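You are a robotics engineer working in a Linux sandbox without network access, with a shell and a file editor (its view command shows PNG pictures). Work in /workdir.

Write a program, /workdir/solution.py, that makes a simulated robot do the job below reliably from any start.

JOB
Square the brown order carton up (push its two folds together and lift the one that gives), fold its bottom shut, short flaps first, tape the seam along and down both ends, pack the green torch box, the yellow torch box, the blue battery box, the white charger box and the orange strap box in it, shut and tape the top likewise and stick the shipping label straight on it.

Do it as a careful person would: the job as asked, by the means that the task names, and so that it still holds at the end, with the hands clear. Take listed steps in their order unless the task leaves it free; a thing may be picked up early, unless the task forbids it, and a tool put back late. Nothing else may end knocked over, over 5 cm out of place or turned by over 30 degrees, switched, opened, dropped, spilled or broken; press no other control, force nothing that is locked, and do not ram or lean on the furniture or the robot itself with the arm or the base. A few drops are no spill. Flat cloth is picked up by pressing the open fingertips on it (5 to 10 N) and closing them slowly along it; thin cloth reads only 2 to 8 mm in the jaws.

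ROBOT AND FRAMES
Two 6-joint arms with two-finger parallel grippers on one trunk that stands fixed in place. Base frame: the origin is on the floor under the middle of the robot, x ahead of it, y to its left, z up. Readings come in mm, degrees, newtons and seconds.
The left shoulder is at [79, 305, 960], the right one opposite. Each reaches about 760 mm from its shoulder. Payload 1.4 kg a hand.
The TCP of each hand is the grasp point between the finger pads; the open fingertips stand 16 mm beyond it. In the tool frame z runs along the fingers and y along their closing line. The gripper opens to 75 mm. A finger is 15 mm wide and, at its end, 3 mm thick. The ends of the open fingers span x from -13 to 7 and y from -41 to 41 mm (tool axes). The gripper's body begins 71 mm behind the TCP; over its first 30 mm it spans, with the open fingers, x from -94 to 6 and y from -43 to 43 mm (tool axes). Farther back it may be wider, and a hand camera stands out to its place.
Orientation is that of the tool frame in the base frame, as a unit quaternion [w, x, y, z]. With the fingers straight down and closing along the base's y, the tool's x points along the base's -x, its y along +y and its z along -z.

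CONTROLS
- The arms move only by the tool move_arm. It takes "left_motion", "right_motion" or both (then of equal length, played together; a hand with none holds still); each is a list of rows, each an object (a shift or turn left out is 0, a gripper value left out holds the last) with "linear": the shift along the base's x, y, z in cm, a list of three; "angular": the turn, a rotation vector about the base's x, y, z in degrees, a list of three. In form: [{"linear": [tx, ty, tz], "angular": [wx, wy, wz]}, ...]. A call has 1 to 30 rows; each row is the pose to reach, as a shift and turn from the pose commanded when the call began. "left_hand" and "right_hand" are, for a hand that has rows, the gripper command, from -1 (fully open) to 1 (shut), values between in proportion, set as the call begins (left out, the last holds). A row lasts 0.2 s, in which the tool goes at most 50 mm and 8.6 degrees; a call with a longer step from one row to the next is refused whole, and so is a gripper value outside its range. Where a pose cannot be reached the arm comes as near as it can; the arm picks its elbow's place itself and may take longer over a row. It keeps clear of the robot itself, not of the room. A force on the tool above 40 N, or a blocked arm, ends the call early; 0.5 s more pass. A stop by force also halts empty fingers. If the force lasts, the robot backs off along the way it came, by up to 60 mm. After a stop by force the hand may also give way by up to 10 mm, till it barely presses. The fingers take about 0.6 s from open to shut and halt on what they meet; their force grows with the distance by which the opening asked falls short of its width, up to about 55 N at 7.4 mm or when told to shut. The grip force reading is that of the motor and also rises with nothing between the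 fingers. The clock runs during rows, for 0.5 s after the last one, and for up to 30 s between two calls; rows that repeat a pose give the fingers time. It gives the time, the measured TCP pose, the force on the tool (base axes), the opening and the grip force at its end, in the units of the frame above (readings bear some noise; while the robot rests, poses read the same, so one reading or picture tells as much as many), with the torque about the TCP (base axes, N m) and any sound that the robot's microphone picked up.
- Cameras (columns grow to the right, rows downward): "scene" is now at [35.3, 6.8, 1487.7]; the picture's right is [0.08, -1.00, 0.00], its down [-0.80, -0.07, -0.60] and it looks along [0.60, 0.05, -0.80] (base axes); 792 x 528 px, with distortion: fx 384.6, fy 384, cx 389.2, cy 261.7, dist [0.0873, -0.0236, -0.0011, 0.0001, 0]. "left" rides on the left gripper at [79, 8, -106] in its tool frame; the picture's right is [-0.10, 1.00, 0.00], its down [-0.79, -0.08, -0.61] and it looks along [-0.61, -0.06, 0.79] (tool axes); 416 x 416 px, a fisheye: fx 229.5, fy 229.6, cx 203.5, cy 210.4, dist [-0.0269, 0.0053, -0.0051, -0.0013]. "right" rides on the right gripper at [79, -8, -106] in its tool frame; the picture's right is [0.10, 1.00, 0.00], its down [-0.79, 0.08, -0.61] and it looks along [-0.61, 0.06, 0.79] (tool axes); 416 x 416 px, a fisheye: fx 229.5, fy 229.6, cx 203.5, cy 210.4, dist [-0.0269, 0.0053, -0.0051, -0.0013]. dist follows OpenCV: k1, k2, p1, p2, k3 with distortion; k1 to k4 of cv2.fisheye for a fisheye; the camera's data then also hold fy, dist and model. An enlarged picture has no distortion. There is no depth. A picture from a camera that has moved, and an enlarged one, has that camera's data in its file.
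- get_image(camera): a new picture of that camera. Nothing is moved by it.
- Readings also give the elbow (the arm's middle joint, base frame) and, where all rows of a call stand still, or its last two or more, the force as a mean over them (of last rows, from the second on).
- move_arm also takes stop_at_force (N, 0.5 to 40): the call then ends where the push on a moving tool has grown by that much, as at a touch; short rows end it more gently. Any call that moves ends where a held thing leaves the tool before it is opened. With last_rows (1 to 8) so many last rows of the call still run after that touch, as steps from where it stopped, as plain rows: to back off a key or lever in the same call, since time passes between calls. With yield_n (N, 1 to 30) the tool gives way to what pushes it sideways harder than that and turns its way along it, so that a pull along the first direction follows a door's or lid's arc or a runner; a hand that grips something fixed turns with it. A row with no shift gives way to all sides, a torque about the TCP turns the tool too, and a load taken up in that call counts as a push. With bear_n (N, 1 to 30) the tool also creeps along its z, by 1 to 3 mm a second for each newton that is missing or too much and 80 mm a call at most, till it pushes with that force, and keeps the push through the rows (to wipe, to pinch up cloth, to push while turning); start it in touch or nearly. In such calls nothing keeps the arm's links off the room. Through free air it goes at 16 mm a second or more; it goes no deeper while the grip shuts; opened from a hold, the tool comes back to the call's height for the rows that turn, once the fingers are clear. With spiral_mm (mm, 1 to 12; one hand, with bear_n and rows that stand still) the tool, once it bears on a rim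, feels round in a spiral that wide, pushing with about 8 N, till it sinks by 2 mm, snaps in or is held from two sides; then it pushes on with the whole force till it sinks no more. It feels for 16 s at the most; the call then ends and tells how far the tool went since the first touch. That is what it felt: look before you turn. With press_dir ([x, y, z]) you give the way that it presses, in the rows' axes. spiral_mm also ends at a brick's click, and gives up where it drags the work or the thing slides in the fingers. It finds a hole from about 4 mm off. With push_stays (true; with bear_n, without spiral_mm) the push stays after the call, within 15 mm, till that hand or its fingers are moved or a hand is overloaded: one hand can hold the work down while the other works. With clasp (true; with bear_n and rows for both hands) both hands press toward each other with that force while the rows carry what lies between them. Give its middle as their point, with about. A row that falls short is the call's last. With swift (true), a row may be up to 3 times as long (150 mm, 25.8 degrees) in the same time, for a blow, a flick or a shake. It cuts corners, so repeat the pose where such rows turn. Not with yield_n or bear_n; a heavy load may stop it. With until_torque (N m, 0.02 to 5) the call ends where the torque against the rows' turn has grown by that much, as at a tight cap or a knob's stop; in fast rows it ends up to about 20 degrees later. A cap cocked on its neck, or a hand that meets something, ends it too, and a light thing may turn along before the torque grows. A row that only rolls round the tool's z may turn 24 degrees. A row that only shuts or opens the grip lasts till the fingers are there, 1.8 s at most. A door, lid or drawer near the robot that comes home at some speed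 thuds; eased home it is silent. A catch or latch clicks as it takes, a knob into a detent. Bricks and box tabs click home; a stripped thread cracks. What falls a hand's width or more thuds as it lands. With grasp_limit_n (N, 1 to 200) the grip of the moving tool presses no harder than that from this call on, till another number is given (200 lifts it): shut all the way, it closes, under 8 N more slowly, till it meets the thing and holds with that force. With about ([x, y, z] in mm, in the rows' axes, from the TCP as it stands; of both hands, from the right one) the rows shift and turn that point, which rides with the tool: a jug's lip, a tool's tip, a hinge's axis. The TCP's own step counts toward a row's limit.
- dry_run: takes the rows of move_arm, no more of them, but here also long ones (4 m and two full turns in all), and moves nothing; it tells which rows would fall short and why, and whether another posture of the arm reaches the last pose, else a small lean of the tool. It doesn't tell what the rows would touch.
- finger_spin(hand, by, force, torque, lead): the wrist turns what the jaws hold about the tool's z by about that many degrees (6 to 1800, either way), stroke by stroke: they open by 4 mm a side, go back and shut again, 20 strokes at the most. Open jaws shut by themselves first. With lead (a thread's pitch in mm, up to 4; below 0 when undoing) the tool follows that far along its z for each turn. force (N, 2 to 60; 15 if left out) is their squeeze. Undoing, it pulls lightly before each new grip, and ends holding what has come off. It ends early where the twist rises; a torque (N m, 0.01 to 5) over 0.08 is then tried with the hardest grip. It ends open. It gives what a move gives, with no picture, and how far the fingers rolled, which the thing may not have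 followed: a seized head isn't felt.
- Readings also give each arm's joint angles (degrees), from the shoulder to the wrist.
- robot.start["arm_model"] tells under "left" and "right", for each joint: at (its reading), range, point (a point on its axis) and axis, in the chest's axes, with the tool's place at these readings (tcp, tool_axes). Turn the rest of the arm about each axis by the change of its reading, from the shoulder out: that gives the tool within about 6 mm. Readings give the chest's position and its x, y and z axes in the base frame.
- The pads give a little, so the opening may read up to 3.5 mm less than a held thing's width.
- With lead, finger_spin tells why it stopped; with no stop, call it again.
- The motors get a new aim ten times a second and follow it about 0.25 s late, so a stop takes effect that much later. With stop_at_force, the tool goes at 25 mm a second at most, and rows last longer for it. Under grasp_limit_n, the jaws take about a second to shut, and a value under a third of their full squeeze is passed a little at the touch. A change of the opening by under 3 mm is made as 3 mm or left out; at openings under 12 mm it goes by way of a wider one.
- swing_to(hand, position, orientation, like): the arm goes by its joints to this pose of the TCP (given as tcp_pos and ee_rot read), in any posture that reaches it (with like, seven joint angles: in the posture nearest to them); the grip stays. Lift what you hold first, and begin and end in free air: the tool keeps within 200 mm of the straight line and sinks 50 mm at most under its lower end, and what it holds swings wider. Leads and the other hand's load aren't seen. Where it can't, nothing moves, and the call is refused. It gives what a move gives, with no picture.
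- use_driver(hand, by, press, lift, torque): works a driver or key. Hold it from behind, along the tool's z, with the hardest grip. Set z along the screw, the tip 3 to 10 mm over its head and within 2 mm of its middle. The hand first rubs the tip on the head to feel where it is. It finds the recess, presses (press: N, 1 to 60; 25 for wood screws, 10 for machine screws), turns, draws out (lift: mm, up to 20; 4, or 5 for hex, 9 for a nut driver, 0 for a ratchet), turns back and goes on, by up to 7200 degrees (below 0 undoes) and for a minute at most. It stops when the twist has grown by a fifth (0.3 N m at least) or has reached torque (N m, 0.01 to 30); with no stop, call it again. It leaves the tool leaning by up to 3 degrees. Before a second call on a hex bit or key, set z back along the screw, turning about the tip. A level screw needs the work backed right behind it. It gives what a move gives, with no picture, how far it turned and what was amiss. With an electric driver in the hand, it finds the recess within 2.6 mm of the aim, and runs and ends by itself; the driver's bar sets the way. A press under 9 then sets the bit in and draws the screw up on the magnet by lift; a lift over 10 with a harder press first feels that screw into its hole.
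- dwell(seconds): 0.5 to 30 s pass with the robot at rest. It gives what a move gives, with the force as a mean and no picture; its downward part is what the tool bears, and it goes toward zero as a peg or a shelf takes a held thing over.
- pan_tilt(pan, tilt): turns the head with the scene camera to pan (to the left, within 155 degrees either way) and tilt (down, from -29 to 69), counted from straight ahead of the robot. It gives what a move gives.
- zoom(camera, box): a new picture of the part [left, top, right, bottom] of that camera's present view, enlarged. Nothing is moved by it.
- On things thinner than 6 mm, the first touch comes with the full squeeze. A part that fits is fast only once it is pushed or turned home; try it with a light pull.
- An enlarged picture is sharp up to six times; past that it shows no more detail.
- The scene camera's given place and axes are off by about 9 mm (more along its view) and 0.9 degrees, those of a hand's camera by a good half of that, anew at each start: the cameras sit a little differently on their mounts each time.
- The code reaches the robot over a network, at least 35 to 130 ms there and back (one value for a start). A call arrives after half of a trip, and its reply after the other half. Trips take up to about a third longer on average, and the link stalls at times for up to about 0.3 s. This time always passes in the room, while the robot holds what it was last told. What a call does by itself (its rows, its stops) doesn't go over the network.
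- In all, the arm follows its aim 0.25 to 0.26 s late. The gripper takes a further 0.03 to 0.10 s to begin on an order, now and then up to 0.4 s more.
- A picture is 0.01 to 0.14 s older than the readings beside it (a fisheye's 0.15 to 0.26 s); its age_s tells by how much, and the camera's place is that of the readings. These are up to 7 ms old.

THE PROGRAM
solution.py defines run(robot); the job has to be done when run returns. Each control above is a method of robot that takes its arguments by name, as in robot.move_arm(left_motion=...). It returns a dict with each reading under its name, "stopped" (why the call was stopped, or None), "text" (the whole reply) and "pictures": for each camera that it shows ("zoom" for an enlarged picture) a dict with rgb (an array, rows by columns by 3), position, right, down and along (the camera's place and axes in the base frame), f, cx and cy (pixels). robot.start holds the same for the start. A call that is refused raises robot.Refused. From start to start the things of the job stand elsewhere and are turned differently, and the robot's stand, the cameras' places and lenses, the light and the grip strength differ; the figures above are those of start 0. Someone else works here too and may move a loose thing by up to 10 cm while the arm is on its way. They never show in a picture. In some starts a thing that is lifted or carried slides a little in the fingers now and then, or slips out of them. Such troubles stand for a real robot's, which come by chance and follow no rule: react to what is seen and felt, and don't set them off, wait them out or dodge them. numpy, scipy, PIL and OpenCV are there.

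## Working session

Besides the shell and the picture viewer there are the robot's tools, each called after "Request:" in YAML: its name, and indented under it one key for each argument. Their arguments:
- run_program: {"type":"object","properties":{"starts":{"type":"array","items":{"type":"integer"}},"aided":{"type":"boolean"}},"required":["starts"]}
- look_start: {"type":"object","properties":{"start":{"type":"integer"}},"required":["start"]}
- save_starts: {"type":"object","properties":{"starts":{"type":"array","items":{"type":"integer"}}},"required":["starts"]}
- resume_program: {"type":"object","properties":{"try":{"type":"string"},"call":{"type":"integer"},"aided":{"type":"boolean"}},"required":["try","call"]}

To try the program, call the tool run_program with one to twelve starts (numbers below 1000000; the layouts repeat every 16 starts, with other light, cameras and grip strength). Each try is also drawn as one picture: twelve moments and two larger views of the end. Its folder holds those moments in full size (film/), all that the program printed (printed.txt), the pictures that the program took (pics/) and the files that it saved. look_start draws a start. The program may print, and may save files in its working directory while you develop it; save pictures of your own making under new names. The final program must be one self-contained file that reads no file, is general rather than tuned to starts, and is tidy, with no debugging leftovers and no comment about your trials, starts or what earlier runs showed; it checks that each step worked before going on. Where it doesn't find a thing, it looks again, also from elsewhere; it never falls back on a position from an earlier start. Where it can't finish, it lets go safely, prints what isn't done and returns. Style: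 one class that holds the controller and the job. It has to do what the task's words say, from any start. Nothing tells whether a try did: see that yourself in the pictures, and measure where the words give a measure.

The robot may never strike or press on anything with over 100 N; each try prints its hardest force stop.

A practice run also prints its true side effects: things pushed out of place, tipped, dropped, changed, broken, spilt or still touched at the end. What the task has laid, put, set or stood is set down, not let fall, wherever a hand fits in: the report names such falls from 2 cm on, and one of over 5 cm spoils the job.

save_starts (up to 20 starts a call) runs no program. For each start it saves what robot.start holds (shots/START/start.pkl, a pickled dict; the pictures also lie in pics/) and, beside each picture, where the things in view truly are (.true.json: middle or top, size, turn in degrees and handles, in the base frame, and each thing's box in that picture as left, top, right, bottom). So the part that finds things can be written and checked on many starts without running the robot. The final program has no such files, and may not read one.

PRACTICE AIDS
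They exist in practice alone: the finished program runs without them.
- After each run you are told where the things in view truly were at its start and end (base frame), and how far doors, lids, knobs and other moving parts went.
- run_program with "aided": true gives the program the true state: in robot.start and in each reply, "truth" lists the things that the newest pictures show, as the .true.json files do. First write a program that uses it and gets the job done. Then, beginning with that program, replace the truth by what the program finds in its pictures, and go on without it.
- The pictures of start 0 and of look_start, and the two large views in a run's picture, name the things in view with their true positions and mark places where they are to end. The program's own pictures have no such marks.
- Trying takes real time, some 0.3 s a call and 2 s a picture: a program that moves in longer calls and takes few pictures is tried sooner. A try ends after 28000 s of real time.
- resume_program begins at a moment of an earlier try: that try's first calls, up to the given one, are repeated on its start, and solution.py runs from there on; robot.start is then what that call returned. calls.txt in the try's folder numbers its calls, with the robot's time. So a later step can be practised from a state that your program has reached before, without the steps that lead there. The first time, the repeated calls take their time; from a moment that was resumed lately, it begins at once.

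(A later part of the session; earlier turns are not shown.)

View /workdir/tmp/s1.png

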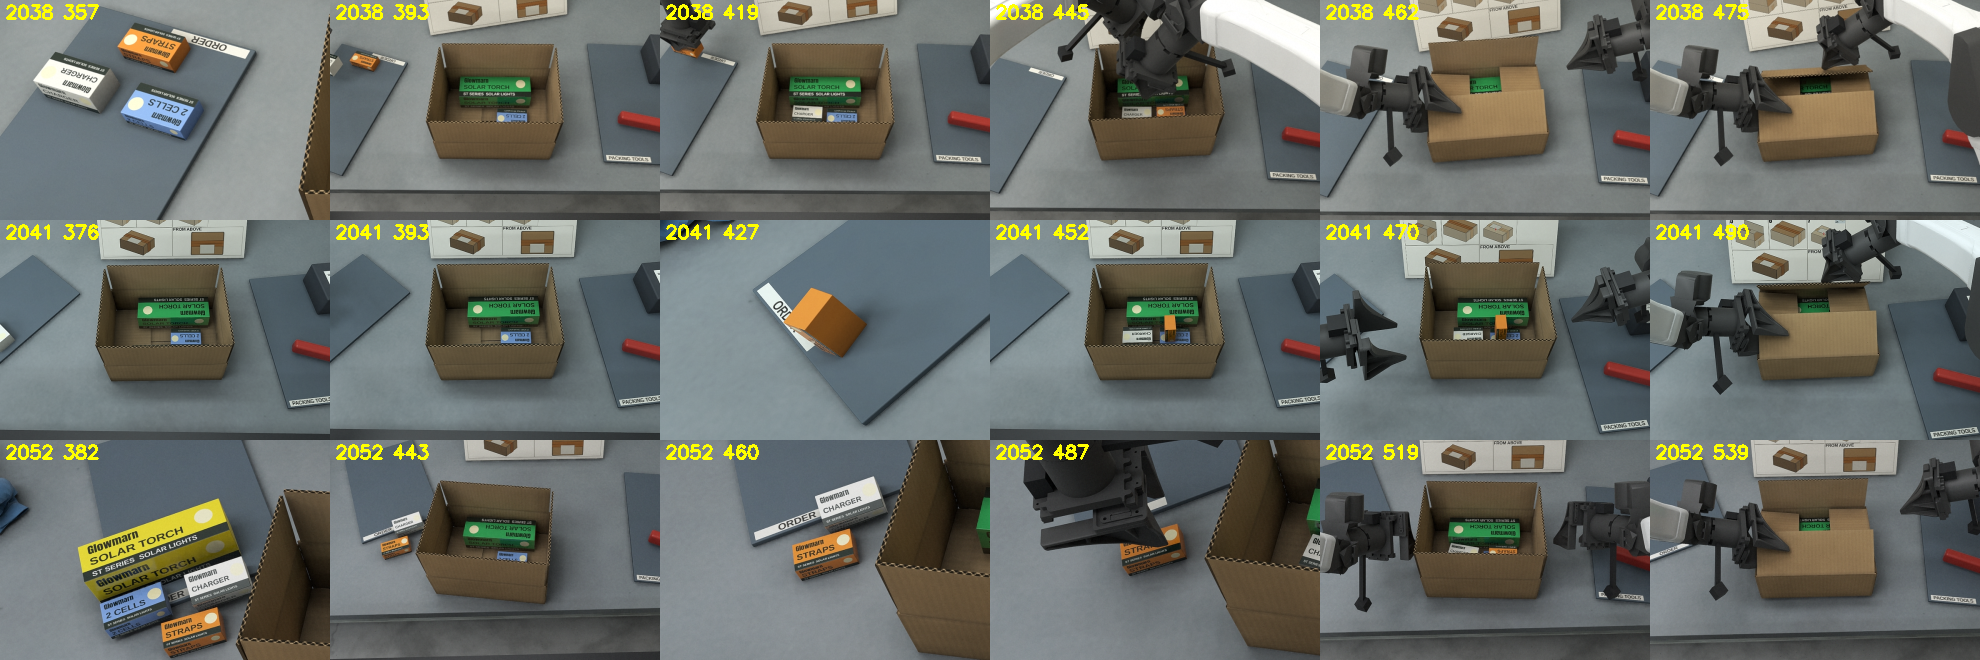

